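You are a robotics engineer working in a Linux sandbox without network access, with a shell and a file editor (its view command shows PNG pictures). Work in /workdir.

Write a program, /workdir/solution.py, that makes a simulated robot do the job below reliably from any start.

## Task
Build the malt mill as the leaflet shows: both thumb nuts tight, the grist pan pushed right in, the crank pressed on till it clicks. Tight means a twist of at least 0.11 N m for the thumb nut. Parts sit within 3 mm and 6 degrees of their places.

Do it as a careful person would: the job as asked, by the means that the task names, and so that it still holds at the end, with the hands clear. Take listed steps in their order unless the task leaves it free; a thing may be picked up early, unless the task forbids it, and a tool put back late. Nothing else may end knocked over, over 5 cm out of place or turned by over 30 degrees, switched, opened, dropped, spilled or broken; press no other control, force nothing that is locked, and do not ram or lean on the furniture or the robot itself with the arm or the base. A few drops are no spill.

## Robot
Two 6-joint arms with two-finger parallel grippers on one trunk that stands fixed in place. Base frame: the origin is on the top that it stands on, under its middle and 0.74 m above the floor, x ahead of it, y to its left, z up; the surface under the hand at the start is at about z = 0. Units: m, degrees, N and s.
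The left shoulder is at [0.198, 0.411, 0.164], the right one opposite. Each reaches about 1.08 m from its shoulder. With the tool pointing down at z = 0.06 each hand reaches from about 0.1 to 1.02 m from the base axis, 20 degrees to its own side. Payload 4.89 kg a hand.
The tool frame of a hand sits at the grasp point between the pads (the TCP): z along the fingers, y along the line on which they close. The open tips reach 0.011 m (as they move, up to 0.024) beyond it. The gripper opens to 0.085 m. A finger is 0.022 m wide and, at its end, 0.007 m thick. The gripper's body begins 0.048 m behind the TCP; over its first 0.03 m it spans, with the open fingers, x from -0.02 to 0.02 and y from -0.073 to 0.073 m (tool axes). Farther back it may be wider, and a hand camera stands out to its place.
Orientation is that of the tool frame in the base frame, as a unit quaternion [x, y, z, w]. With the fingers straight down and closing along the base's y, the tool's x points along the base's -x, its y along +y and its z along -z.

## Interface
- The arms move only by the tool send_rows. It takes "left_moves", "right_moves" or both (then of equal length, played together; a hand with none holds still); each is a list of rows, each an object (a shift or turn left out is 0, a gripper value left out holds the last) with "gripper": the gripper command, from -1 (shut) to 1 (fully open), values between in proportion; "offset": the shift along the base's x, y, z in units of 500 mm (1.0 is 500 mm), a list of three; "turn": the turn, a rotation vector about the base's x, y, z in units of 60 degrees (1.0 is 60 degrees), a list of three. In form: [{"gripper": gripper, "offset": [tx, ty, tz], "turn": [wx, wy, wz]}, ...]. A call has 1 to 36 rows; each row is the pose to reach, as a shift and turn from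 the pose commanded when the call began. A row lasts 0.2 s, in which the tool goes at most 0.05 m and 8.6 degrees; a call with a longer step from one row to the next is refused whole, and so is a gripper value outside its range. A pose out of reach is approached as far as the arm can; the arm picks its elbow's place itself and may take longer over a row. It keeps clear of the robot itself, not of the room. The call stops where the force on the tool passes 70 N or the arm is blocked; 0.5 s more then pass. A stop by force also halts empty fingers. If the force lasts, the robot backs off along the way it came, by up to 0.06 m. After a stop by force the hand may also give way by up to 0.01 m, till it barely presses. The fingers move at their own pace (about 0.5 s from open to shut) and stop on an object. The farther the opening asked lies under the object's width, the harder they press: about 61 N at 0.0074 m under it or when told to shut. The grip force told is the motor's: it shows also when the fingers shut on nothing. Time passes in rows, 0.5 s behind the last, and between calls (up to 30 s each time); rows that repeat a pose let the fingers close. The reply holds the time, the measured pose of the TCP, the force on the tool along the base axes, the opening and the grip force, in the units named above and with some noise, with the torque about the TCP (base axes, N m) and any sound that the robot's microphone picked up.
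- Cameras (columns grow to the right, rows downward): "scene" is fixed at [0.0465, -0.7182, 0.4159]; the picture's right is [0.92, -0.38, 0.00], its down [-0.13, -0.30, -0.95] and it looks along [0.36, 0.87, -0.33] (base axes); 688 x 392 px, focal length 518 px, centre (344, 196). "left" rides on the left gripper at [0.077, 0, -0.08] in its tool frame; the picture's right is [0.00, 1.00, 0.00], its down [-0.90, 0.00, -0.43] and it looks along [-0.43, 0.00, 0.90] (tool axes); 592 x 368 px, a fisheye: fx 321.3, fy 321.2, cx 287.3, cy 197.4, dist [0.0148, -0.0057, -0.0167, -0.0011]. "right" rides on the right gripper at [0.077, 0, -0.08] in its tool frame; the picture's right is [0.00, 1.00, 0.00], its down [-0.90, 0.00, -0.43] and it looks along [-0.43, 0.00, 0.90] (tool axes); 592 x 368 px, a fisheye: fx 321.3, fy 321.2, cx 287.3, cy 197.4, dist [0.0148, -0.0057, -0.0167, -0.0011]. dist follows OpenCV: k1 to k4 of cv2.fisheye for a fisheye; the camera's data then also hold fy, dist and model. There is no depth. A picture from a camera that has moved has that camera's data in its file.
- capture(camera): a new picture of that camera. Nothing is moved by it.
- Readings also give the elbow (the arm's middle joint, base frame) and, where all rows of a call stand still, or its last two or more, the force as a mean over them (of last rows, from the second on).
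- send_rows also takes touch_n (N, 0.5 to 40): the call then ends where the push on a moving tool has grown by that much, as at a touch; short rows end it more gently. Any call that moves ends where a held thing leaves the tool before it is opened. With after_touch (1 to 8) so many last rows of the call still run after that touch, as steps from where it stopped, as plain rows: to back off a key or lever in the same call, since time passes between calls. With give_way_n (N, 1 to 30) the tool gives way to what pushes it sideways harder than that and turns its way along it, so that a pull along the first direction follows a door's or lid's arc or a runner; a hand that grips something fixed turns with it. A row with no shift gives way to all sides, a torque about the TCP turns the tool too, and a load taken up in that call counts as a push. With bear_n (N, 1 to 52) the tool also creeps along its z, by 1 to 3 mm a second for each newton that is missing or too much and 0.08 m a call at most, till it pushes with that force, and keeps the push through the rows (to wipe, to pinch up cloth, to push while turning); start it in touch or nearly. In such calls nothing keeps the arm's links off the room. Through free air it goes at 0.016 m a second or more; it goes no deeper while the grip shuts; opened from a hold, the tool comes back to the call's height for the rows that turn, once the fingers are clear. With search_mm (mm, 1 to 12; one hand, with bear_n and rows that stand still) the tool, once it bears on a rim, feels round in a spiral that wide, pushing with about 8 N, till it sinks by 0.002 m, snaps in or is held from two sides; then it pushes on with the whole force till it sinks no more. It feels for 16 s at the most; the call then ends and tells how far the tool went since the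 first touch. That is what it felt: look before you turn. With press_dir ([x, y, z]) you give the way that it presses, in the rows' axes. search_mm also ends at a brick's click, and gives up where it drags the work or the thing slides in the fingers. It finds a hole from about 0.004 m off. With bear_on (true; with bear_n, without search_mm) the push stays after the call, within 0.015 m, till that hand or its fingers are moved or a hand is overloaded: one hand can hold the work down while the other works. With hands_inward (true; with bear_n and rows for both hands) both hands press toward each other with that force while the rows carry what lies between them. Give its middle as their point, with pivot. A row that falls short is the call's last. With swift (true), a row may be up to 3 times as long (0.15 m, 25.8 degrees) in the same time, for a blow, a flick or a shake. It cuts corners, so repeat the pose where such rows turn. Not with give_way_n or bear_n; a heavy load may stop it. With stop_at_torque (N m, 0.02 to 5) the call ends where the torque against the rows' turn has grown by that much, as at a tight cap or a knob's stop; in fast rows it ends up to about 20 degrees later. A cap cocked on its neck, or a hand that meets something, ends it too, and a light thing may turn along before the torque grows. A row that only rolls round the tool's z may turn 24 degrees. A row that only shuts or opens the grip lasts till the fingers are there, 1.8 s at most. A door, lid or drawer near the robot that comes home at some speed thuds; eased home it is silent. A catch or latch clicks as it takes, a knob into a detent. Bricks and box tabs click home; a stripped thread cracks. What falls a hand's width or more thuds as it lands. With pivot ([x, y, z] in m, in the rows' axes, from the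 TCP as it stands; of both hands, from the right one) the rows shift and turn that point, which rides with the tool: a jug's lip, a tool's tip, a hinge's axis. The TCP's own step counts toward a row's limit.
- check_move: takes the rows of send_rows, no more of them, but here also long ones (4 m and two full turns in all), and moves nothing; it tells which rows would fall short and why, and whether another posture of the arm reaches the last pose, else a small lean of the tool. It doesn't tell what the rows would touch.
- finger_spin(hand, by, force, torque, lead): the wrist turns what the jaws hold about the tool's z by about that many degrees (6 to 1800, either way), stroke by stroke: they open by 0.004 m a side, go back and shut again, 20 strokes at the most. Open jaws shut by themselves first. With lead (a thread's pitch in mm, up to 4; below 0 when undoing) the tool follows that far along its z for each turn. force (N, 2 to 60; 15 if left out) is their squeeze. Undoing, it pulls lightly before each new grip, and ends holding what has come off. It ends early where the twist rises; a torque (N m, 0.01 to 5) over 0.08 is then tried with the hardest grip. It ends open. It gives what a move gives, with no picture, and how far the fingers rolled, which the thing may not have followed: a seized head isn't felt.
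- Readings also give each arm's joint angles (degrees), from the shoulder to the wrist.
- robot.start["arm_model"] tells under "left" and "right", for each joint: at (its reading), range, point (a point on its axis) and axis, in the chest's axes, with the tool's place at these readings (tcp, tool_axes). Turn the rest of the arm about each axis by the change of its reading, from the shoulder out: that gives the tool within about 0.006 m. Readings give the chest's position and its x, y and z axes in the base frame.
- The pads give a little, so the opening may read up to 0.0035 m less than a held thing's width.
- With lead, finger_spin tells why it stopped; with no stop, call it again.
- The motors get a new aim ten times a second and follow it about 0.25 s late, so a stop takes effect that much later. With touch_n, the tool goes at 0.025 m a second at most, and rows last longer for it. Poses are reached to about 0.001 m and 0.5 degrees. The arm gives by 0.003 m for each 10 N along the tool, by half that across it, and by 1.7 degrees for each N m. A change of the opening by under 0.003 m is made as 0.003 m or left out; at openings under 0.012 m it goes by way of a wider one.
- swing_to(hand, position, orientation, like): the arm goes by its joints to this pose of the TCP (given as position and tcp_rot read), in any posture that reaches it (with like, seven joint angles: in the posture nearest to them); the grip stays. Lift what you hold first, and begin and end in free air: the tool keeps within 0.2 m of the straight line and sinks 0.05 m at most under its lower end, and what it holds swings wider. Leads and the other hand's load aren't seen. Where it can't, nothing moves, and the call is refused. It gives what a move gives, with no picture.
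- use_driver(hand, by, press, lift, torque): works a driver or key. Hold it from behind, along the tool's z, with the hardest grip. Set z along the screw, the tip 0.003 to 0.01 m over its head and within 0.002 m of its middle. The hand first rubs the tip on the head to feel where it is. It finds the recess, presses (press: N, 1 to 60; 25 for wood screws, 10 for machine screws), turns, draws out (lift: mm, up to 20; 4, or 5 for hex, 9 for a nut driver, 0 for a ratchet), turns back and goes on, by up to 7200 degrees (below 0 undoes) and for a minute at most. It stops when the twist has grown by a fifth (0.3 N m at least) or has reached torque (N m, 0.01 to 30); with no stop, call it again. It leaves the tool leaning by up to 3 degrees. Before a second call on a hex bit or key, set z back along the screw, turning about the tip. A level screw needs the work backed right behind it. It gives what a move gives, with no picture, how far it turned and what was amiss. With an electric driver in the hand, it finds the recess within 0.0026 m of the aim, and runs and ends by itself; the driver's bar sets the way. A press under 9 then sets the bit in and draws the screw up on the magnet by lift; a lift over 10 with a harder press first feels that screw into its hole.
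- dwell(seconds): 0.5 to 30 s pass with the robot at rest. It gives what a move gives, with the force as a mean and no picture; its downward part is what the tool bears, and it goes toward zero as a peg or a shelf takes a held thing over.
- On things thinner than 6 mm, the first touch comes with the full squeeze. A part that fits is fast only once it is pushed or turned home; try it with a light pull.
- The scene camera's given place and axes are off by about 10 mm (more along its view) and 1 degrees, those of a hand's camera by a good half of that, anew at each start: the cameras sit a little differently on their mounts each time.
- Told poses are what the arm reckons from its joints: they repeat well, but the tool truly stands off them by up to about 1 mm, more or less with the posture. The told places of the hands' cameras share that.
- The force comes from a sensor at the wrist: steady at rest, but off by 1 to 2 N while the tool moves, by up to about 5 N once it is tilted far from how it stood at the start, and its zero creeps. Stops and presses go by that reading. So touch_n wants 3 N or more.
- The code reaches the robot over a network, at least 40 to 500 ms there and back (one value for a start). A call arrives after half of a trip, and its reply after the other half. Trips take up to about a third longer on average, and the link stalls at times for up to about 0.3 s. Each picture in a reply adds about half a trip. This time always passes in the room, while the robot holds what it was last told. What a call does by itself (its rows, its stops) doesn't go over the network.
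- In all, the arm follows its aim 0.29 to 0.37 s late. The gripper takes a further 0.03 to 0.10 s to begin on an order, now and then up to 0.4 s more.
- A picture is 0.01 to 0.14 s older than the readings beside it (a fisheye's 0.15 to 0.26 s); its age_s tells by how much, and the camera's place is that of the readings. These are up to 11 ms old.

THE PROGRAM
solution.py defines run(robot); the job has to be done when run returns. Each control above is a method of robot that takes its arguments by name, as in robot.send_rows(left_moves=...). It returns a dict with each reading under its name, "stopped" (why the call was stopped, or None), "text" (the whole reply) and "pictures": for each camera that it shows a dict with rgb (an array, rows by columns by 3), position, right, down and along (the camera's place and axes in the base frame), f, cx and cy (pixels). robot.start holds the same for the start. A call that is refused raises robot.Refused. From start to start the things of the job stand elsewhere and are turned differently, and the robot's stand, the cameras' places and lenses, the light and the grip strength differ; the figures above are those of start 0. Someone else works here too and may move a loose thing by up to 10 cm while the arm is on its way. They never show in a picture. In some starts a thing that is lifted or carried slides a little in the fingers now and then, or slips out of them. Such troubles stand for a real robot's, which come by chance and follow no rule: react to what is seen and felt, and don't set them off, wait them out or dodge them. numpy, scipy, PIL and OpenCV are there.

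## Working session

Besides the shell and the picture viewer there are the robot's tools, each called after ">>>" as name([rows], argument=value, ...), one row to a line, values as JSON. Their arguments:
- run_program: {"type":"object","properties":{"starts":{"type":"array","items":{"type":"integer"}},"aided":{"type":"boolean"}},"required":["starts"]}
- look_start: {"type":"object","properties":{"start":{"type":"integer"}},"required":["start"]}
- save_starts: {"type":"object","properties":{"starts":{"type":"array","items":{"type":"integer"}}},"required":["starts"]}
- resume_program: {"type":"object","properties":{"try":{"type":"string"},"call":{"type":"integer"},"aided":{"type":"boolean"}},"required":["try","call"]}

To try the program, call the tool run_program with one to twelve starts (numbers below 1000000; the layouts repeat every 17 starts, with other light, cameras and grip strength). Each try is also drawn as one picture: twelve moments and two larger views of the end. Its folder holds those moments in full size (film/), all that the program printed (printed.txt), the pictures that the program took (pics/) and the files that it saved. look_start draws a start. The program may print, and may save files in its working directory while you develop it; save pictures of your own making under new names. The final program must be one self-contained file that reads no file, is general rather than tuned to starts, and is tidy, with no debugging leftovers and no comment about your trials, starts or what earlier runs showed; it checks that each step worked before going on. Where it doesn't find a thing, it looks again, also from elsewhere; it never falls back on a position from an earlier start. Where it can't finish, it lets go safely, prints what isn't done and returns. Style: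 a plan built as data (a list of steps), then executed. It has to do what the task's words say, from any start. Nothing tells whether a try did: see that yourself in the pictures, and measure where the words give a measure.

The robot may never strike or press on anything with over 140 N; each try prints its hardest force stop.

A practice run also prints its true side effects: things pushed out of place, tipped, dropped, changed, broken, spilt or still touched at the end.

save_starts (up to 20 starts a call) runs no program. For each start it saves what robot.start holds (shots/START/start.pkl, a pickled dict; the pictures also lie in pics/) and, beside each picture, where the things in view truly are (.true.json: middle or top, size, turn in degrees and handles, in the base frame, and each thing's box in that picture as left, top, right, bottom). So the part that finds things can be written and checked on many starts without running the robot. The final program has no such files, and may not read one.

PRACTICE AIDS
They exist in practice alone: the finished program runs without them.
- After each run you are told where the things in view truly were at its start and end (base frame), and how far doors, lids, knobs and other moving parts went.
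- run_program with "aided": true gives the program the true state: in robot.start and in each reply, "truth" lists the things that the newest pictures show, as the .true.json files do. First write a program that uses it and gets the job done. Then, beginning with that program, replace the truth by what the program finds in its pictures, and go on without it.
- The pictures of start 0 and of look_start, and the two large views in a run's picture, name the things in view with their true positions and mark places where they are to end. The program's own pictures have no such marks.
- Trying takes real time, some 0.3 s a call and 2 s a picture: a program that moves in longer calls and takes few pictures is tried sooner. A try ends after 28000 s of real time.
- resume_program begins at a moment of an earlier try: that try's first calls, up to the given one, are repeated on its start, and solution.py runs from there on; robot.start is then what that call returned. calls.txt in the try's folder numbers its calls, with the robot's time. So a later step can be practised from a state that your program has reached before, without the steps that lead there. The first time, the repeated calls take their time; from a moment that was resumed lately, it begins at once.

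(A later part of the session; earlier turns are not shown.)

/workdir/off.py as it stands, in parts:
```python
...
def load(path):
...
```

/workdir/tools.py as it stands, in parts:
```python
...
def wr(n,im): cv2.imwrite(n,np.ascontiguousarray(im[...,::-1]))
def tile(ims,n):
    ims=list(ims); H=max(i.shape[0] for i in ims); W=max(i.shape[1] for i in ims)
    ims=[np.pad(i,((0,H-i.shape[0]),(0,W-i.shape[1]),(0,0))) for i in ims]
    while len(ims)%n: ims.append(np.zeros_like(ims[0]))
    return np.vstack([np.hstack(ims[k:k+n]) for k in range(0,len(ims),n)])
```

```bash
cd /workdir && cat dev_log.py exlib.py ex7.py off.py mock.py tr.sh tools.py; cat /tmp/mk.py /tmp/s2.py; ls runs runs/009_start15
```

```text
import pickle, time
LOG=[];TRACE=[];T0=time.time()
def show(T): return np.r_[(T[:3,3]*1000).round(2),Rotation.from_matrix(T[:3,:3]).as_euler('xyz',degrees=True).round(2)].tolist()
KNOWN=('position','tcp_rot','contact_force','ft_torque','finger_gap','gripper_force','joint angles','elbow','mean force','chest','joints allow','arm_model','pictures','truth')
def note(*a): TRACE.append('   # '+' '.join(str(np.round(x,3).tolist()) if isinstance(x,(float,np.floating,np.ndarray)) else str(x) for x in a))
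def _wrap(rig):
    inner=rig.call;n=[0]
    def call(control,**a):
        rep=inner(control,**a);n[0]+=1
        if control=='capture':
            LOG.append(dict(cam=a['camera'],pic=rep['pictures'][a['camera']],tag=TAG[0],state={k:v for k,v in rig.state.items() if k not in('pictures','truth','text','arm_model')},truth=rep.get('truth')))
            TRACE.append(f"{n[0]} capture {a['camera']} [{len(LOG)-1}] {TAG[0]}")
        elif control!='check_move':
            hs=[h for h in HANDS if h+'_moves' in a or a.get('hand')==h] or HANDS
            o={k:(len(v) if k.endswith('moves') else np.round(v,3).tolist() if isinstance(v,(list,float)) else v) for k,v in a.items()}
            x={k:v for k,v in rep.items() if not any(w in k for w in KNOWN) and k not in('t','text','stopped')}
            TRACE.append(f"{n[0]} t{rep['t']} {control if control!='send_rows' else ''} {o} "+' '.join(f"{(np.array(rep[h+'_position'])*1e3).round(1).tolist()} F{rep[h+'_contact_force']} gap{rep[h+'_finger_gap']*1e3:.1f} g{rep[h+'_gripper_force']}" for h in hs)+(f" STOP {rep['stopped'][:110]}" if rep['stopped'] and not x else '')+(f' {x}' if x else ''))
        return rep
    rig.call=call
TAG=['']
def _save(robot,rig=None,**k):
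    pickle.dump(dict(start=robot.start,log=LOG,mounts={h:m.error for h,m in rig.mounts.items()} if rig else {},**k),open('log.pkl','wb'))
    open('trace.txt','w').write('\n'.join(TRACE)+'\n');print('real %.0f'%(time.time()-T0))
def truth_bodies(truth,s=None):
    out=[]
    if s is None: s=[t for t in truth if t['name']=='mill frame'][0]['size'][0]/.1553
    for t in truth:
        n=t['name'];c=np.array(t['centre']);y=t['yaw'];foot=t['foot_top_z'][0]
        k={'mill frame':'frame','bronze bearing':'bearing','malt hopper':'hopper','grist pan':'pan','mill crank':'crank'}.get(n,n)
        if k not in SHAPES: continue
        T=shift(c[0],c[1],foot)@turn(Z,y);sc=s
        if k=='pan':T=T@shift(0,.0108*s,0)
        if 'roller' in k:T=shift(c)@turn(Z,y-90)@shift(-.013*s*(k[0]=='d'),0,0)
        if k=='crank':T=shift(c)@turn(Z,y-90)@shift(-.0366*s,-.033*s,0)@turn(X,90)
        if k=='leaflet':sc=t['size'][0]/.449;T=T@shift(0,-.104*sc,0)
        out.append(Body(SHAPES[k],T,sc,k))
    return out
def aim(target,dist,yaw,pitch=0,roll=0):
    T=turn(Z,yaw)@DOWN@turn(Y,pitch)@turn(X,roll)
    C=T@CAMERA; d=apply(C,[0,-.1,1])-C[:3,3]
    return shift(np.asarray(target)-unit(d)*dist-C[:3,3])@T
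def setup(robot):
    job=Job(robot);rig=job.rig;_wrap(rig)
    B=truth_bodies(robot.start['truth']);job.frame=[b for b in B if b.kind=='frame'][0];rig.table=job.frame.pose[2,3]
    job.fixtures=[b for b in B if b.kind=='leaflet'];job.loose=[b for b in B if b.kind not in('leaflet','frame')]
    for h in HANDS: job.park(h)
    TAG[0]='cal';fits=[]
    for h in HANDS:
        s=rig.arms[h].side;c=job.frame.world([0,0,.06]);q1=heading(c-rig.arms[h].base);vs=[]
        for yaw,p,r,d in((-140,0,0,.17),(-70,20,0,.36),(-30,-20,0,.18),(20,10,20,.36),(70,20,0,.18),(140,0,0,.2)):
            T=aim(c,d,q1-15*s+yaw,p,r)
            if rig.clearance(h,rig.arms[h].solve(T))[0]>.015:
                job.travel(h,T);vs.append(job.look(h))
        b=calibrate(job.frame,vs);note(h,len(vs),show(b.pose),b.scale,show(rig.mounts[h].error),support(b,vs));fits.append(b);job.park(h)
    th={}
    for tr in [robot.start['truth']]+[e['truth'] or [] for e in LOG]:
        for t in tr: th[(t['name'],tuple(np.round(t['centre'],2)))]=t
    job.loose=[b for b in truth_bodies(list(th.values())) if b.kind not in('leaflet','frame')];note(len(job.loose),'loose')
    job.frame=fits[0];job.frame.scale=(fits[0].scale+fits[1].scale)/2;rig.table=job.frame.pose[2,3]
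    for b in job.loose:
        b.scale=job.frame.scale;b.pose[2,3]=rig.table+{'crank':.0107,'idle roller':.0205,'drive roller':.0205}.get(b.kind,0)*b.scale
    return job
def rel(job,h,home): return (job.frame.pose[:3,:3].T@(job.rig.tool(h)[:3,3]-home[:3,3])*1e3).round(2)
def side_look(job,h,target,avoid=None,d=.2):
    rig=job.rig;rig.things=job.things();best=None
    for yaw,p,r in itertools.product(range(0,360,30),(-25,0,20),(0,)):
        T=aim(target,d,yaw,p,r);q=rig.arms[h].solve(T)
        if rig.clearance(h,q)[0]>.02:
            c=unit(apply(T@CAMERA,[0,0,0])-target)@avoid
            if best is None or c>best[0]:best=c,T
    if best: job.travel(h,best[1]);return job.look(h)
def run(robot):
    job=setup(robot);rig=job.rig
    try:
      for k,step in enumerate(PLAN):
        TAG[0]=step.name;tr=job.choose(step);h=tr.hand;note('==',step.name,h,tr.cost,'tilt',tilt(tr.source@tr.grasp.tool),tilt(tr.target@tr.grasp.tool))
        job.take(tr);home,relative=job.bring(step,tr);note('entry',rel(job,h,home));R=job.frame.pose[:3,:3]
        if step.kind=='crank':
            o=other(h);hub=job.frame.world([.09,-.015,.0945])
            rig.send(h,straight(rig.tool(h),shift(-.002*R[:,0])@home,.0025),touch_n=5);note('after touch',rel(job,h,home));job.look(h)
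            if rel(job,h,home)[0]>11:
                rig.send(h,[rig.tool(h)]*3,bear_n=8,search_mm=3,press_dir=list(-R[:,0]));note('after search',rel(job,h,home))
            job.measure(h)
            rig.send(h,straight(rig.tool(h),shift(-.008*R[:,0])@home,.0025),touch_n=12);note('after push',rel(job,h,home));job.measure(h)
            rig.grip(h,.02);job.look(h);rig.held[h]=None;rig.call('dwell',seconds=3);job.look(h);rig.line(h,rig.tool(h)@shift(0,0,-.06));job.look(h)
            job.mounted[step.name]=shift(relative[:3,3]);side_look(job,h,hub,unit(R[:,0]-R[:,1]))
            note([t for t in LOG[-1]['truth'] if 'crank' in t['name'] or 'drive' in t['name'] or 'frame' in t['name']])
            continue
        if step.kind=='pan':
            rig.line(h,shift(R@[0,-.01,.003])@home,step=.008)
            rig.send(h,straight(rig.tool(h),shift(R@[0,-.01,-.003])@home,.0025),touch_n=3);note('after down',rel(job,h,home))
            rig.send(h,straight(rig.tool(h),shift(R@[0,.014,0])@rig.tool(h),.0025),touch_n=5);note('after in',rel(job,h,home))
        else:
            rig.send(h,straight(rig.tool(h),shift(-(.003+.002*('roller' in step.kind))*Z)@home,.0025),touch_n=4 if step.action!='lay' else 6);note('after touch',rel(job,h,home))
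        if step.action=='insert' and rel(job,h,home)[2]>2:
            rig.send(h,[rig.tool(h)]*3,bear_n=10,search_mm=3,press_dir=[0,0,-1]);note('after search',rel(job,h,home))
        if step.action=='screw':
            if k%2: rig.send(h,[rig.tool(h)]*3,bear_n=6,search_mm=2,press_dir=[0,0,-1]);note('after search',rel(job,h,home))
            job.look(h)
            for n in range(5):
                r=rig.call('finger_spin',hand=h,by=720,force=15,torque=.16,lead=1.0+.5*(k%2));note(r['text'][-300:].replace('\n',' | ') if n==0 else '',rel(job,h,home));job.look(h)
                if r['stopped']:break
        if step.kind=='drive roller':job.look(h)
        job.release(h,tr.grasp.width);job.mounted[step.name]=relative
        v=job.look(h);b=Body(SHAPES[step.kind],job.frame.pose@relative,job.frame.scale,step.kind);o=[x for x in job.assembly() if np.abs(x.pose-b.pose).max()>1e-9]
        c=fit(b,[v],play(b.pose,(1,1,4),(0 if 'roller' in step.kind else 2,2,1)),o);note('seated',show(inv(b.pose)@c.pose),support(c,[v],o))
    except Setback as e: print('SETBACK',TAG[0],e)
    _save(robot,rig,job=dict(frame=(job.frame.pose,job.frame.scale),mounted=job.mounted,loose=[(b.kind,b.pose) for b in job.loose]))
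# offline helpers: exec the sources, load logs, draw overlays
import sys,pickle,time,glob,json
for f in sorted(glob.glob('/workdir/src/*.py')): exec(compile(open(f).read(),f,'exec'))
exec(open('/workdir/dev_log.py').read())
sys.path.insert(0,'/workdir')
from tools import wr,tile
def load(path):
    D=pickle.load(open(path,'rb'))
    class R: start=D['start']
    rig=Rig(R);V=[]
    for e in D['log']:
        rig.state.update(e['state']);rig.call=lambda c,**k:dict(pictures={e['cam']:e['pic']})
        v=rig.capture(e['cam']);v.tag=e['tag'];v.hand=e['cam'];v.e=e;v.read=rig.tool(e['cam']);V.append(v)
    for h,m in D.get('mounts',{}).items(): rig.mounts[h].error=m
    return D,rig,V
def overlay(view,bodies,z=3,pad=12,reach=1.5,raw=False,others=()):
    E=[Outline(b,view,[o for o in bodies if o is not b]+list(others)) for b in bodies]
    px=np.vstack([e.pixels for e in E])
    if not len(px): return np.zeros((10,10,3),np.uint8)
    lo=np.maximum(px.min(0)-pad,0).astype(int); hi=(px.max(0)+pad).astype(int)
    im=view.image[lo[1]:hi[1],lo[0]:hi[0]]
    if z>20: z=z/max(im.shape[:2])
    im=cv2.resize(im,None,fx=z,fy=z,interpolation=cv2.INTER_CUBIC); im=(255*(np.clip(im,0,255)/255)**.75).astype(np.uint8)
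    if raw: return im
    for e in E:
        o,c=e.nearest(reach)
        for p,oo,cc in zip(e.pixels,o,c):
            q=((p-lo+.5)*z-.5)*16
            cv2.circle(im,(int(q[0]),int(q[1])),14,(0,255,0) if cc>.3 and abs(oo)<.7 else (0,80,255),-1,cv2.LINE_AA,4)
    return im
# kinematic stand-in for the robot, to catch plain errors before a run
import pickle,json,numpy as np
from scipy.spatial.transform import Rotation as Rot
class Mock:
    class Refused(Exception): pass
    def __init__(s,i,G):
        s.G=G;s.start=pickle.load(open(f'/workdir/shots/{i%17}/start.pkl','rb'));th={}
        for j in (i%17,):
          for c in ['scene','right','left']:
            for t in json.load(open(f'/workdir/shots/{j}/pics/000_{c}.true.json'))['things']: th[(t['name'],tuple(t['centre']))]=t
        import os
        p=f'/workdir/layouts/{i%17}.json'
        if os.path.exists(p): th=dict(enumerate(json.load(open(p))))
        s.start['truth']=list(th.values());s.st=dict(s.start);s.arms={h:G['Arm'](h,s.start) for h in('left','right')};s.n=0
    def T(s,h):
        T=np.eye(4);T[:3,3]=s.st[h+'_position'];T[:3,:3]=Rot.from_quat(s.st[h+'_tcp_rot']).as_matrix();return T
    def send_rows(s,left_moves=None,right_moves=None,**k):
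        s.n+=1
        for h,rows in(('left',left_moves),('right',right_moves)):
            if not rows: continue
            assert len(rows)<=36
            T0=s.T(h);P=T0
            for r in rows:
                T=s.G['nudge'](T0,np.r_[np.array(r.get('offset',[0,0,0]))*.5,np.radians(np.array(r.get('turn',[0,0,0]))*60)])
                d,a=s.G['apart'](P,T);P=T
                if d>.05 or a>8.6: raise s.Refused(f'step {d} {a}')
                if 'gripper' in r:s.st[h+'_finger_gap']=(r['gripper']+1)*.0425
            q=s.arms[h].solve(T)[0]
            s.st[h+'_position']=list(T[:3,3]);s.st[h+'_tcp_rot']=list(Rot.from_matrix(T[:3,:3]).as_quat());s.st[h+'_joint angles']=list(np.insert(q,2,0))
        s.st['stopped']=None;return dict(s.st)
    def finger_spin(s,**k): return dict(s.st,stopped='tight')
    def dwell(s,**k): return dict(s.st,stopped=None)
    def check_move(s,**k): return dict(text='ok',stopped=None)
    def capture(s,camera):
        C=s.T(camera)@s.G['CAMERA'];p=dict(s.start['pictures'][camera]);p.update(position=C[:3,3],right=C[:3,0],down=C[:3,1],along=C[:3,2])
        return dict(pictures={camera:p},truth=s.start['truth'])
#!/bin/bash
# tr.sh run from-pattern to-pattern
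sed -n "/$2/,/${3:-XXXX}/p" runs/$1/trace.txt | sed "s/'left_moves'/L/;s/'right_moves'/R/;s/the force on the tool changed by as much as was asked/TOUCH/;s/; the commanded pose now lies on the row's line, as far along as the tool got//;s/; the commanded pose is now the measured one/ CM/;s/stopped in row/row/;s/ hand)/)/;s/'//g;s/, /,/g" | cut -c1-${4:-260}
import numpy as np, cv2, pickle, json
def project(pic,P):
    P=np.asarray(P,float); d=P-pic['position']
    x,y,z=d@pic['right'],d@pic['down'],d@pic['along']
    if 'dist' in pic:
        r=np.hypot(x,y)+1e-12; th=np.arctan2(r,z); k=pic['dist']; t2=th*th
        td=th*(1+t2*(k[0]+t2*(k[1]+t2*(k[2]+t2*k[3]))))
        return np.stack([pic['f']*td*x/r+pic['cx'],pic['fy']*td*y/r+pic['cy']],-1)
    return np.stack([pic['f']*x/z+pic['cx'],pic['f']*y/z+pic['cy']],-1)
def rays(pic,uv):
    uv=np.asarray(uv,float)
    x=(uv[...,0]-pic['cx'])/pic['f']; y=(uv[...,1]-pic['cy'])/pic.get('fy',pic['f'])
    if 'dist' in pic:
        td=np.hypot(x,y)+1e-12; th=td.copy(); k=pic['dist']
        for _ in range(12):
            t2=th*th; th=td/(1+t2*(k[0]+t2*(k[1]+t2*(k[2]+t2*k[3]))))
        s=np.sin(th)/td; v=np.stack([x*s,y*s,np.cos(th)],-1)
    else:
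        v=np.stack([x,y,np.ones_like(x)],-1); v/=np.linalg.norm(v,axis=-1,keepdims=True)
    return v@np.stack([pic['right'],pic['down'],pic['along']])
def rect(pic,c,u,v,w,h,res):
    a=(np.arange(int(w/res))+.5)*res-w/2; b=(np.arange(int(h/res))+.5)*res-h/2
    P=np.asarray(c)+a[None,:,None]*np.asarray(u)+b[:,None,None]*np.asarray(v)
    m=project(pic,P).astype(np.float32)
    return cv2.remap(pic['rgb'],m[...,0],m[...,1],cv2.INTER_CUBIC)
def wr(n,im): cv2.imwrite(n,np.ascontiguousarray(im[...,::-1]))
def tile(ims,n):
    ims=list(ims); H=max(i.shape[0] for i in ims); W=max(i.shape[1] for i in ims)
    ims=[np.pad(i,((0,H-i.shape[0]),(0,W-i.shape[1]),(0,0))) for i in ims]
    while len(ims)%n: ims.append(np.zeros_like(ims[0]))
    return np.vstack([np.hstack(ims[k:k+n]) for k in range(0,len(ims),n)])
import sys,os;sys.path.insert(0,'/workdir');os.makedirs('/tmp/m',exist_ok=True);os.chdir('/tmp/m')
import solution,mock,time
solution.calibrate=lambda b,v:b
solution.fit=solution.refine=lambda b,*a,**k:b
solution.support=lambda *a,**k:.5
for s in sys.argv[1:]:
  solution.TRACE.clear();solution.LOG.clear();print('start',s)
  t=time.time();solution.run(mock.Mock(int(s),vars(solution)));print([l[8:].split(' tilt')[0][-14:] for l in solution.TRACE if '==' in l])
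import pickle,sys,cv2,numpy as np
sys.path.insert(0,'/workdir')
from tools import *
L=pickle.load(open(sys.argv[1],'rb'))['log']
idx=eval(sys.argv[2]);z=float(sys.argv[3]);n=int(sys.argv[4]);crop=eval(sys.argv[5]) if len(sys.argv)>5 else (0,592,0,368)
ims=[]
for i in idx:
    im=cv2.resize(L[i]['pic']['rgb'][crop[2]:crop[3],crop[0]:crop[1]],None,fx=z,fy=z,interpolation=cv2.INTER_AREA if z<1 else cv2.INTER_CUBIC)
    im=(255*(im/255)**.8).astype(np.uint8);cv2.putText(im,str(i),(3,18),0,.6,(0,255,255),2);ims.append(im)
wr('/workdir/v/a.png',tile(ims,n))
runs:
002_start4
003_start4
005_start4
006_start22
006_start27
006_start32
006_start4
006_start7
006_start9
007_start22
007_start4
008_start4
009_start15
009_start21
009_start32
009_start4

runs/009_start15:
calls.txt
film
film.png
log.pkl
pics
printed.txt
solution.py
trace.txt
```

View /workdir/start0/pics/000_scene.png

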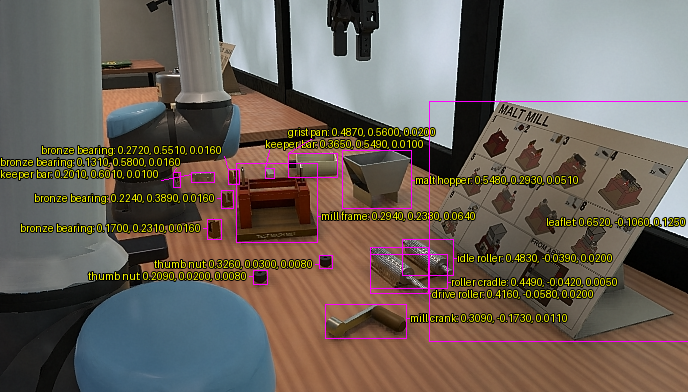

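```bash
cd /workdir && ./tr.sh 009_start15 "== left thumb" "== hopper" 300; cat runs/009_start15/printed.txt
```

```text
   # == left thumb nut left 0.654 tilt 0.0 0.0
159 t292.5  {R: 3} [388.0,-654.6,366.6] F[0.5,0.2,-0.4] gap21.1 g0.0
160 t296.6  {L: 17} [225.0,-152.9,69.6] F[0.1,-0.3,-0.1] gap37.2 g0.1
161 capture left [49] left thumb nut
   # seen [0.23,-0.91,0.0,0.0,0.0,0.0] 0.363
162 t297.9  {L: 2} [225.7,-152.8,50.0] F[0.4,-0.4,-0.1] gap37.2 g0.0
163 t299.5  {L: 5} [225.6,-152.1,19.1] F[-0.2,-0.6,0.2] gap37.2 g0.1
164 t300.6  {L: 1} [225.6,-152.1,19.1] F[0.0,-0.6,0.2] gap21.1 g60.5
165 capture left [50] left thumb nut
   # held [-0.37,0.2,0.8,0.15,-0.12,-0.01] 0.229 gap 21.1 21.048
166 t302.4  {L: 5} [225.7,-152.2,59.3] F[0.1,-0.2,-0.4] gap21.1 g60.3
167 t306.1  {L: 15} [343.6,90.3,183.1] F[0.1,-0.2,-0.2] gap21.1 g61.3
168 capture left [51] left thumb nut
   # in hand free [-5.96,0.01,-4.86,0.08,6.81,0.14] 0.349 tight [-0.06,-0.04,0.03,-0.02,0.07,0.0] 0.25
   # frame [0.48,0.68,-0.32,0.0,0.0,0.11] 0.555
169 t307.6  {L: 3} [342.6,90.6,164.3] F[-0.1,-0.4,-0.4] gap21.1 g60.6
170 capture left [52] left thumb nut
   # in hand free [-0.19,-0.18,-0.23,-0.55,0.05,0.5] 0.317 tight [-0.01,-0.03,-0.01,-0.02,0.01,0.0] 0.319
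   # frame [-0.13,0.29,-0.25,0.0,0.0,-0.03] 0.543
171 t308.9  {L: 2} [343.2,89.8,157.5] F[0.1,-0.4,-0.1] gap21.1 g60.5
   # entry [0.65,0.25,10.74]
172 t310.7  {L: 6,touch_n: 4} [343.2,90.6,149.0] F[-0.2,-0.4,0.2] gap21.1 g61.1 {row 6 (left): "TOUCH"}
   # after touch [-0.15,0.31,2.24]
173 capture left [53] left thumb nut
174 t330.9 finger_spin {hand: left,by: 720,force: 15,torque: 0.16,lead: 1.0} [343.2,90.4,147.0] F[0.3,-0.3,-0.2] gap0.0 g49.3 {fingers rolled: 170.0,strokes: 2}
   # 11 | right_gripper_force: 0.1 | right_joint angles: [-55.0,-14.9,0.0,99.9,84.8,90.0,-0.1] | right_elbow: [0.0029,-0.326,0.575] | chest position: [0.0001,0.0001,0.1638] | chest axes: [[1.0,0.0,0.0],[0.0,1.0,0.0],[0.0,0.0,1.0]] | fingers rolled: 170.0 | strokes: 2 | stopped: the grip shut on noth
175 capture left [54] left thumb nut
176 t332.1  {L: 1} [342.1,90.4,147.0] F[0.2,0.0,0.0] gap26.0 g0.1
177 t334.0  {L: 6} [348.5,90.1,196.5] F[-0.2,-0.3,-0.1] gap26.0 g0.0
178 capture left [55] left thumb nut
   # seated [0.81,1.29,-3.87,-2.15,1.99,-0.51] 0.144
   # == right thumb nut right 0.654 tilt 0.0 0.0
179 t340.5  {L: 20} [387.8,654.4,366.3] F[0.1,-0.3,-0.2] gap26.0 g0.1
180 t346.2  {R: 25} [224.7,-75.7,69.6] F[0.2,0.0,0.2] gap37.2 g0.1
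181 capture right [56] right thumb nut
   # seen [1.98,0.53,0.0,0.0,0.0,0.0] 0.332
182 t347.4  {R: 2} [226.1,-74.3,50.0] F[0.3,0.1,-0.2] gap37.2 g0.0
183 t349.1  {R: 5} [226.1,-74.3,19.4] F[0.3,0.0,0.3] gap37.2 g0.0
184 t350.2  {R: 1} [226.1,-74.3,19.4] F[0.3,-0.2,0.4] gap21.6 g61.1
185 capture right [57] right thumb nut
   # held [0.26,-0.05,0.1,-0.07,0.23,-0.31] 0.194 gap 21.6 21.048
186 t352.0  {R: 5} [225.4,-74.6,59.2] F[0.3,0.0,-0.7] gap21.6 g60.5
187 t355.1  {R: 12} [354.3,-25.8,183.9] F[0.1,0.2,0.0] gap21.6 g61.0
188 capture right [58] right thumb nut
   # in hand free [4.73,-0.26,-3.24,-0.24,-6.96,0.12] 0.313 tight [0.07,0.02,0.05,0.01,-0.07,0.0] 0.211
   # frame [-0.1,0.3,0.42,0.0,0.0,-1.17] 0.384
189 t356.8  {R: 4} [351.5,-25.9,162.9] F[0.2,-0.1,-0.2] gap21.6 g60.6
190 capture right [59] right thumb nut
   # in hand free [-0.12,0.11,0.13,0.32,0.3,-0.59] 0.281 tight [-0.0,0.0,0.01,0.0,-0.01,-0.0] 0.289
   # frame [0.28,0.31,0.33,0.0,0.0,-0.06] 0.428
191 t358.1  {R: 2} [352.4,-25.7,157.5] F[-0.4,-0.5,-0.3] gap21.6 g61.0
   # entry [-0.42,0.44,11.07]
192 t360.1  {R: 6,touch_n: 4} [352.0,-26.1,149.3] F[0.2,0.2,0.5] gap21.6 g61.1 {row 6 (right): "TOUCH"}
   # after touch [-0.04,0.02,2.87]
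193 t370.6  {R: 3,bear_n: 6,search_mm: 2,press_dir: [0,0,-1]} [344.9,-21.9,142.4] F[-0.2,-0.4,0.3] gap21.6 g60.7 {the right tool went since the first touch: [-0.0072,0.0043,-0.0069],row 3 (right): it sank and bears again,or is held from two sides CM}
   # after search [-4.6,-6.85,-4.03]
194 capture right [60] right thumb nut
195 t387.2 finger_spin {hand: right,by: 720,force: 15,torque: 0.16,lead: 1.5} [354.4,-20.6,140.6] F[1.2,-0.2,-0.7] gap5.6 g59.9 {fingers rolled: 82.0,strokes: 2}
   #  | right_gripper_force: 59.9 | right_joint angles: [36.7,7.3,0.0,112.7,115.7,87.5,119.2] | right_elbow: [0.0989,-0.3819,0.5859] | chest position: [0.0001,0.0001,0.1638] | chest axes: [[1.0,0.0,0.0],[0.0,1.0,0.0],[0.0,0.0,1.0]] | fingers rolled: 82.0 | strokes: 2 | stopped: the grip shut on noth
196 capture right [61] right thumb nut
197 t388.4  {R: 1} [354.3,-20.6,140.9] F[-0.7,0.0,0.5] gap26.0 g0.1
198 t390.3  {R: 6} [358.6,-20.0,190.1] F[0.0,-0.4,-1.0] gap26.0 g0.0
199 capture right [62] right thumb nut
   # seated [1.15,-1.2,2.34,2.04,1.35,0.02] 0.081
   # == crank right 2.367 tilt 20.0 0.0
200 t395.4  {R: 21} [206.5,-284.4,69.7] F[-0.2,-0.3,-0.4] gap20.9 g0.0
201 capture right [63] crank
   # seen [-0.29,0.0,-1.73,0.0,-1.04,-0.0] 0.417
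202 t396.9  {R: 3} [200.9,-286.6,50.8] F[-0.1,0.2,-0.5] gap20.9 g0.0
203 t398.6  {R: 5} [191.8,-291.6,21.6] F[0.2,0.0,-0.1] gap20.9 g0.1
204 t399.7  {R: 1} [191.7,-291.2,21.6] F[-0.4,0.6,-0.1] gap6.0 g59.1
205 capture right [64] crank
   # held [-0.15,0.79,0.33,0.12,0.39,-0.02] 0.312 gap 6.0 5.161
206 t401.5  {R: 5} [191.3,-291.1,61.4] F[-0.2,-0.2,-1.9] gap6.0 g59.4
207 t405.2  {R: 15} [366.7,-83.6,148.0] F[-0.1,0.0,-1.2] gap6.0 g59.5
208 capture right [65] crank
   # in hand free [-0.05,1.53,0.4,-0.68,-0.85,0.0] 0.457 tight [-0.01,0.07,0.14,-0.14,-0.06,-0.0] 0.229
   # frame [-0.67,0.44,0.19,0.0,0.0,-0.01] 0.4
209 t406.9  {R: 4} [366.5,-82.7,122.6] F[0.1,-0.2,-1.1] gap6.0 g59.9
210 capture right [66] crank
   # in hand free [0.07,0.79,0.31,-0.42,-0.68,0.52] 0.458 tight [-0.04,0.11,0.15,-0.23,-0.14,-0.02] 0.293
   # frame [0.0,-0.03,0.08,0.0,0.0,0.02] 0.377
211 t408.2  {R: 2} [366.2,-83.5,117.5] F[0.1,-0.2,-1.5] gap6.0 g58.8
   # entry [19.71,-0.71,0.02]
212 t410.8  {R: 9,touch_n: 5} [366.7,-65.6,117.4] F[-0.6,-0.6,-1.6] gap6.0 g59.2 {row 9 (right): "TOUCH"}
   # after touch [1.86,0.71,-0.08]
213 capture right [67] crank
214 capture right [68] crank
   # in hand free [0.21,0.12,0.01,0.31,-0.4,0.18] 0.373 tight [0.15,-0.02,0.0,0.0,-0.02,0.07] 0.31
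   # frame [0.34,-0.42,0.37,0.0,0.0,-0.05] 0.377
215 t412.4  {R: 4,touch_n: 12} [366.8,-65.1,117.6] F[-0.6,-4.3,-1.1] gap6.0 g59.4 {row 3 (right): "TOUCH"}
   # after push [1.36,0.84,0.12]
216 capture right [69] crank
   # in hand free [0.2,0.67,-0.02,-0.29,-0.37,0.3] 0.361 tight [0.1,0.02,-0.08,-0.02,-0.11,0.06] 0.339
   # frame [0.38,0.06,0.32,0.0,0.0,0.08] 0.379
217 t414.2  {R: 1} [366.8,-65.1,117.5] F[-0.2,-0.2,-0.3] gap20.0 g0.1
218 capture right [70] crank
219 t417.9 dwell {seconds: 3} [388.0,654.3,366.2] F[0.5,-0.3,-0.3] gap26.0 g0.0 [366.8,-65.1,117.5] F[0.0,-0.1,-0.5] gap20.0 g0.0
220 capture right [71] crank
221 t419.7  {R: 5} [366.2,-65.2,177.0] F[-0.2,-0.4,-0.4] gap20.0 g0.1
222 capture right [72] crank
223 t422.8  {R: 11} [321.7,-91.1,191.1] F[0.2,-0.2,-0.5] gap20.0 g0.0
224 capture right [73] crank
   # [{name: mill frame,centre: [0.35,0.031,0.058],size: [0.157,0.147,0.129],yaw: -86.0,tilt: 0,foot_top_z: [-0.007,0.123]},{name: drive roller,centre: [0.335,0.019,0.089],size: [0.029,0.029,0.162],yaw: 4.0,tilt: 90,foot_top_z: [0.07,0.109]},{name: mill crank,centre: [0.291,-0.077,0.013],size: [0.08
   # == hopper left 0.136 tilt 0.0 0.0
SETBACK grist pan no grasp fits
real 438
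```

```bash
cd /workdir && python3 - <<'E'
import json
for i in (0,4,15):
    L=json.load(open(f'layouts/{i}.json'))
    print(i)
    for t in L:
        if i==0 or 'crank' in t['name'] or 'frame' in t['name']: print(t)
E
ls shots/0/pics; python3 -c "
import json;d=json.load(open('/workdir/shots/0/pics/000_scene.true.json'));print({k:v for k,v in d.items() if k!='things'})"
```

```text
0
{'name': 'mill frame', 'centre': [0.294, 0.238, 0.064], 'size': [0.155, 0.146, 0.128], 'yaw': -12.0, 'tilt': 0, 'foot_top_z': [0.0, 0.128]}
{'name': 'bronze bearing', 'centre': [0.131, 0.58, 0.016], 'size': [0.016, 0.019, 0.033], 'yaw': -20.0, 'tilt': 0, 'foot_top_z': [0.0, 0.033]}
{'name': 'bronze bearing', 'centre': [0.224, 0.389, 0.016], 'size': [0.016, 0.019, 0.033], 'yaw': -75.0, 'tilt': 0, 'foot_top_z': [0.0, 0.033]}
{'name': 'bronze bearing', 'centre': [0.17, 0.231, 0.016], 'size': [0.016, 0.019, 0.033], 'yaw': -157.0, 'tilt': 0, 'foot_top_z': [0.0, 0.033]}
{'name': 'bronze bearing', 'centre': [0.272, 0.551, 0.016], 'size': [0.016, 0.019, 0.033], 'yaw': -73.0, 'tilt': 0, 'foot_top_z': [0.0, 0.033]}
{'name': 'drive roller', 'centre': [0.416, -0.058, 0.02], 'size': [0.029, 0.029, 0.16], 'yaw': 5.0, 'tilt': 90, 'foot_top_z': [0.004, 0.036]}
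{'name': 'idle roller', 'centre': [0.483, -0.039, 0.02], 'size': [0.029, 0.029, 0.134], 'yaw': -175.0, 'tilt': 90, 'foot_top_z': [0.004, 0.036]}
{'name': 'keeper bar', 'centre': [0.201, 0.601, 0.01], 'size': [0.016, 0.054, 0.02], 'yaw': 77.0, 'tilt': 0, 'foot_top_z': [0.0, 0.02]}
{'name': 'keeper bar', 'centre': [0.365, 0.549, 0.01], 'size': [0.016, 0.054, 0.02], 'yaw': -6.0, 'tilt': 0, 'foot_top_z': [0.0, 0.02]}
{'name': 'malt hopper', 'centre': [0.548, 0.293, 0.051], 'size': [0.089, 0.128, 0.102], 'yaw': -86.0, 'tilt': 0, 'foot_top_z': [0.0, 0.102]}
{'name': 'grist pan', 'centre': [0.487, 0.56, 0.02], 'size': [0.087, 0.129, 0.041], 'yaw': -107.0, 'tilt': 0, 'foot_top_z': [0.0, 0.041]}
{'name': 'thumb nut', 'centre': [0.326, 0.03, 0.008], 'size': [0.021, 0.021, 0.017], 'yaw': 127.0, 'tilt': 0, 'foot_top_z': [0.0, 0.016]}
{'name': 'thumb nut', 'centre': [0.209, 0.02, 0.008], 'size': [0.021, 0.021, 0.017], 'yaw': 148.0, 'tilt': 0, 'foot_top_z': [0.0, 0.016]}
{'name': 'mill crank', 'centre': [0.309, -0.173, 0.011], 'size': [0.087, 0.021, 0.073], 'yaw': 21.0, 'tilt': 90, 'foot_top_z': [0.0, 0.021]}
{'name': 'roller cradle', 'centre': [0.449, -0.042, 0.005], 'size': [0.078, 0.107, 0.011], 'yaw': -85.0, 'tilt': 0, 'foot_top_z': [0.0, 0.011]}
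{'name': 'leaflet', 'centre': [0.652, -0.106, 0.125], 'size': [0.395, 0.181, 0.249], 'yaw': -93.0, 'tilt': 0, 'foot_top_z': [0.0, 0.249]}
4
{'name': 'mill frame', 'centre': [0.356, 0.003, 0.055], 'size': [0.158, 0.148, 0.131], 'yaw': -88.0, 'tilt': 0, 'foot_top_z': [-0.01, 0.121]}
{'name': 'mill crank', 'centre': [0.276, -0.33, 0.001], 'size': [0.089, 0.022, 0.074], 'yaw': -16.0, 'tilt': 90, 'foot_top_z': [-0.01, 0.012]}
15
{'name': 'mill frame', 'centre': [0.35, 0.031, 0.058], 'size': [0.157, 0.147, 0.129], 'yaw': -86.0, 'tilt': 0, 'foot_top_z': [-0.007, 0.123]}
{'name': 'mill crank', 'centre': [0.198, -0.309, 0.004], 'size': [0.088, 0.022, 0.074], 'yaw': 23.0, 'tilt': 90, 'foot_top_z': [-0.007, 0.015]}
000_left.json
000_left.png
000_left.true.json
000_right.json
000_right.png
000_right.true.json
000_scene.json
000_scene.png
000_scene.true.json
{'time_s': 0.0}
```

```bash
cd /workdir && python3 /tmp/s2.py runs/009_start15/log.pkl "[66,67,69,70,71,73]" 1.0 3 && cp v/a.png v/b.png && python3 /tmp/s2.py runs/003_start4/log.pkl "[0]" 1.0 1 2>&1 | tail -1; ./tr.sh 009_start32 "== crank" "== hopper" 250
```

```text
TypeError: list indices must be integers or slices, not str
   # == crank right 2.352 tilt 20.0 0.0
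206 t578.6  {R: 15} [206.3,-283.3,70.7] F[-0.4,-1.1,1.1] gap20.9 g0.0
207 capture right [65] crank
   # seen [0.79,0.0,-1.07,0.0,0.1,0.0] 0.401
208 t580.2  {R: 2} [201.0,-287.9,52.0] F[-0.1,-0.3,1.5] gap20.9 g0.0
209 t582.0  {R: 5} [191.5,-291.3,23.8] F[0.4,-1.0,1.3] gap20.9 g0.1
210 t583.2  {R: 1} [191.4,-291.3,23.8] F[0.7,-0.9,0.9] gap6.1 g50.9
211 capture right [66] crank
   # held [0.04,-0.1,-0.03,-0.06,0.08,-0.13] 0.412 gap 6.1 5.171
212 t585.3  {R: 5} [191.2,-291.0,63.6] F[0.0,-0.9,-1.5] gap6.1 g51.0
213 t589.2  {R: 15} [365.8,-83.2,148.8] F[0.4,-0.2,-1.3] gap6.1 g51.1
214 capture right [67] crank
   # in hand free [0.05,1.0,0.14,-0.9,0.0,-0.07] 0.373 tight [-0.01,0.06,0.06,-0.08,-0.05,-0.01] 0.363
   # frame [3.91,-1.1,-0.18,0.0,0.0,-3.26] 0.313
215 t591.2  {R: 4} [357.7,-88.5,125.1] F[0.5,-0.9,-0.1] gap6.1 g50.8
216 capture right [68] crank
   # in hand free [0.04,0.38,0.09,0.33,0.01,-0.43] 0.346 tight [0.03,0.01,0.02,-0.0,0.01,0.0] 0.328
   # frame [0.12,-0.2,-0.13,0.0,0.0,-0.6] 0.451
217 t592.8  {R: 2} [356.5,-88.6,118.3] F[-0.2,-0.5,-0.9] gap6.1 g50.8
   # entry [19.37,-0.05,-0.29]
218 t594.6  {R: 9,touch_n: 5} [356.4,-80.5,119.1] F[1.2,-0.1,1.9] gap6.1 g51.1 {row 6 (right): "TOUCH"}
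   # after touch [11.27,-0.15,0.51]
219 capture right [69] crank
220 t613.4  {R: 3,bear_n: 8,search_mm: 3,press_dir: [0.001,1.0,-0.0]} [357.9,-69.0,122.4] F[-5.2,-10.9,-1.2] gap6.1 g50.3 {the right tool went since the first touch: [0.001,0.0011,0.0033]}
   # after search [-0.23,1.33,3.81]
221 capture right [70] crank
   # in hand free [0.0,-0.71,0.02,0.63,0.19,-0.65] 0.402 tight [0.11,-0.06,0.06,0.01,0.14,-0.03] 0.38
   # frame [-0.37,0.83,-0.01,0.0,0.0,0.35] 0.426
222 t615.5  {R: 4,touch_n: 12} [359.1,-62.3,119.5] F[-1.1,-14.5,0.0] gap6.1 g51.0
   # after push [-6.92,2.57,0.91]
223 capture right [71] crank
   # in hand free [0.08,0.18,0.14,-0.78,0.18,-0.18] 0.39 tight [0.06,0.02,0.11,-0.09,0.03,-0.01] 0.385
   # frame [-3.72,0.48,0.36,0.0,0.0,-0.53] 0.244
224 t617.5  {R: 1} [359.1,-62.7,119.5] F[0.3,-1.6,0.0] gap20.2 g0.1
225 capture right [72] crank
226 t621.4 dwell {seconds: 3} [388.8,654.3,366.6] F[0.2,-0.4,-0.2] gap25.9 g0.1 [359.1,-62.7,119.4] F[0.0,-0.8,0.1] gap20.2 g0.1
227 capture right [73] crank
228 t623.5  {R: 5} [358.9,-58.2,179.8] F[-0.6,-0.1,0.3] gap20.2 g0.0
229 capture right [74] crank
230 t626.3  {R: 8} [299.4,-82.3,190.9] F[1.2,-0.6,-0.6] gap20.2 g0.1
231 capture right [75] crank
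   # [{name: mill frame,centre: [0.348,0.035,0.058],size: [0.157,0.147,0.129],yaw: -90.0,tilt: 0,foot_top_z: [-0.007,0.123]},{name: drive roller,centre: [0.333,0.023,0.089],size: [0.029,0.029,0.162],yaw: 0.0,tilt: 90,foot_top_z: [0.069,0.11]},{name: 
   # == hopper left 0.136 tilt 0.0 0.0
```

View /workdir/v/b.png

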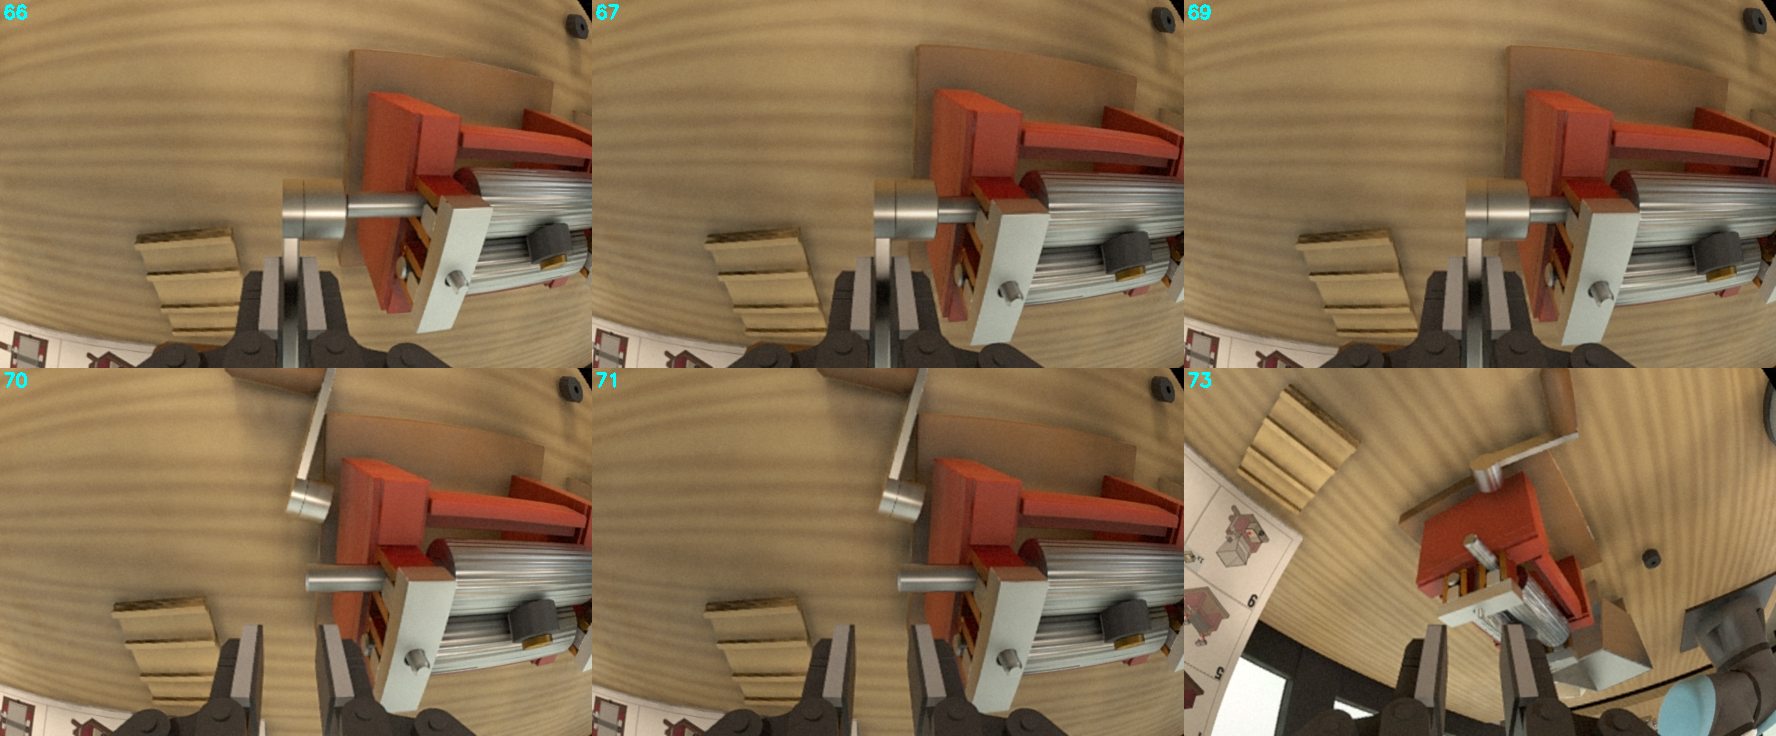

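```bash
cd /workdir && cat > /tmp/n1.py <<'E'
exec(open('/workdir/off.py').read())
D,rig,V=load('/workdir/runs/009_start15/log.pkl')
ims=[]
def crop(i,cx,cy,r=45,z=5):
    im=D['log'][i]['pic']['rgb'][max(0,cy-r):cy+r,max(0,cx-r):cx+r]
    im=cv2.resize(im,None,fx=z,fy=z,interpolation=cv2.INTER_CUBIC);return (255*(im/255)**.6).astype(np.uint8)
ims=[crop(66,548,245),crop(67,560,255),crop(49,290,195),crop(50,290,275),crop(51,290,275),crop(52,290,275),crop(53,290,275),crop(54,290,275)]
wr('/workdir/v/a.png',tile(ims,4))
E
python3 /tmp/n1.py
```

```text
(no output)
```

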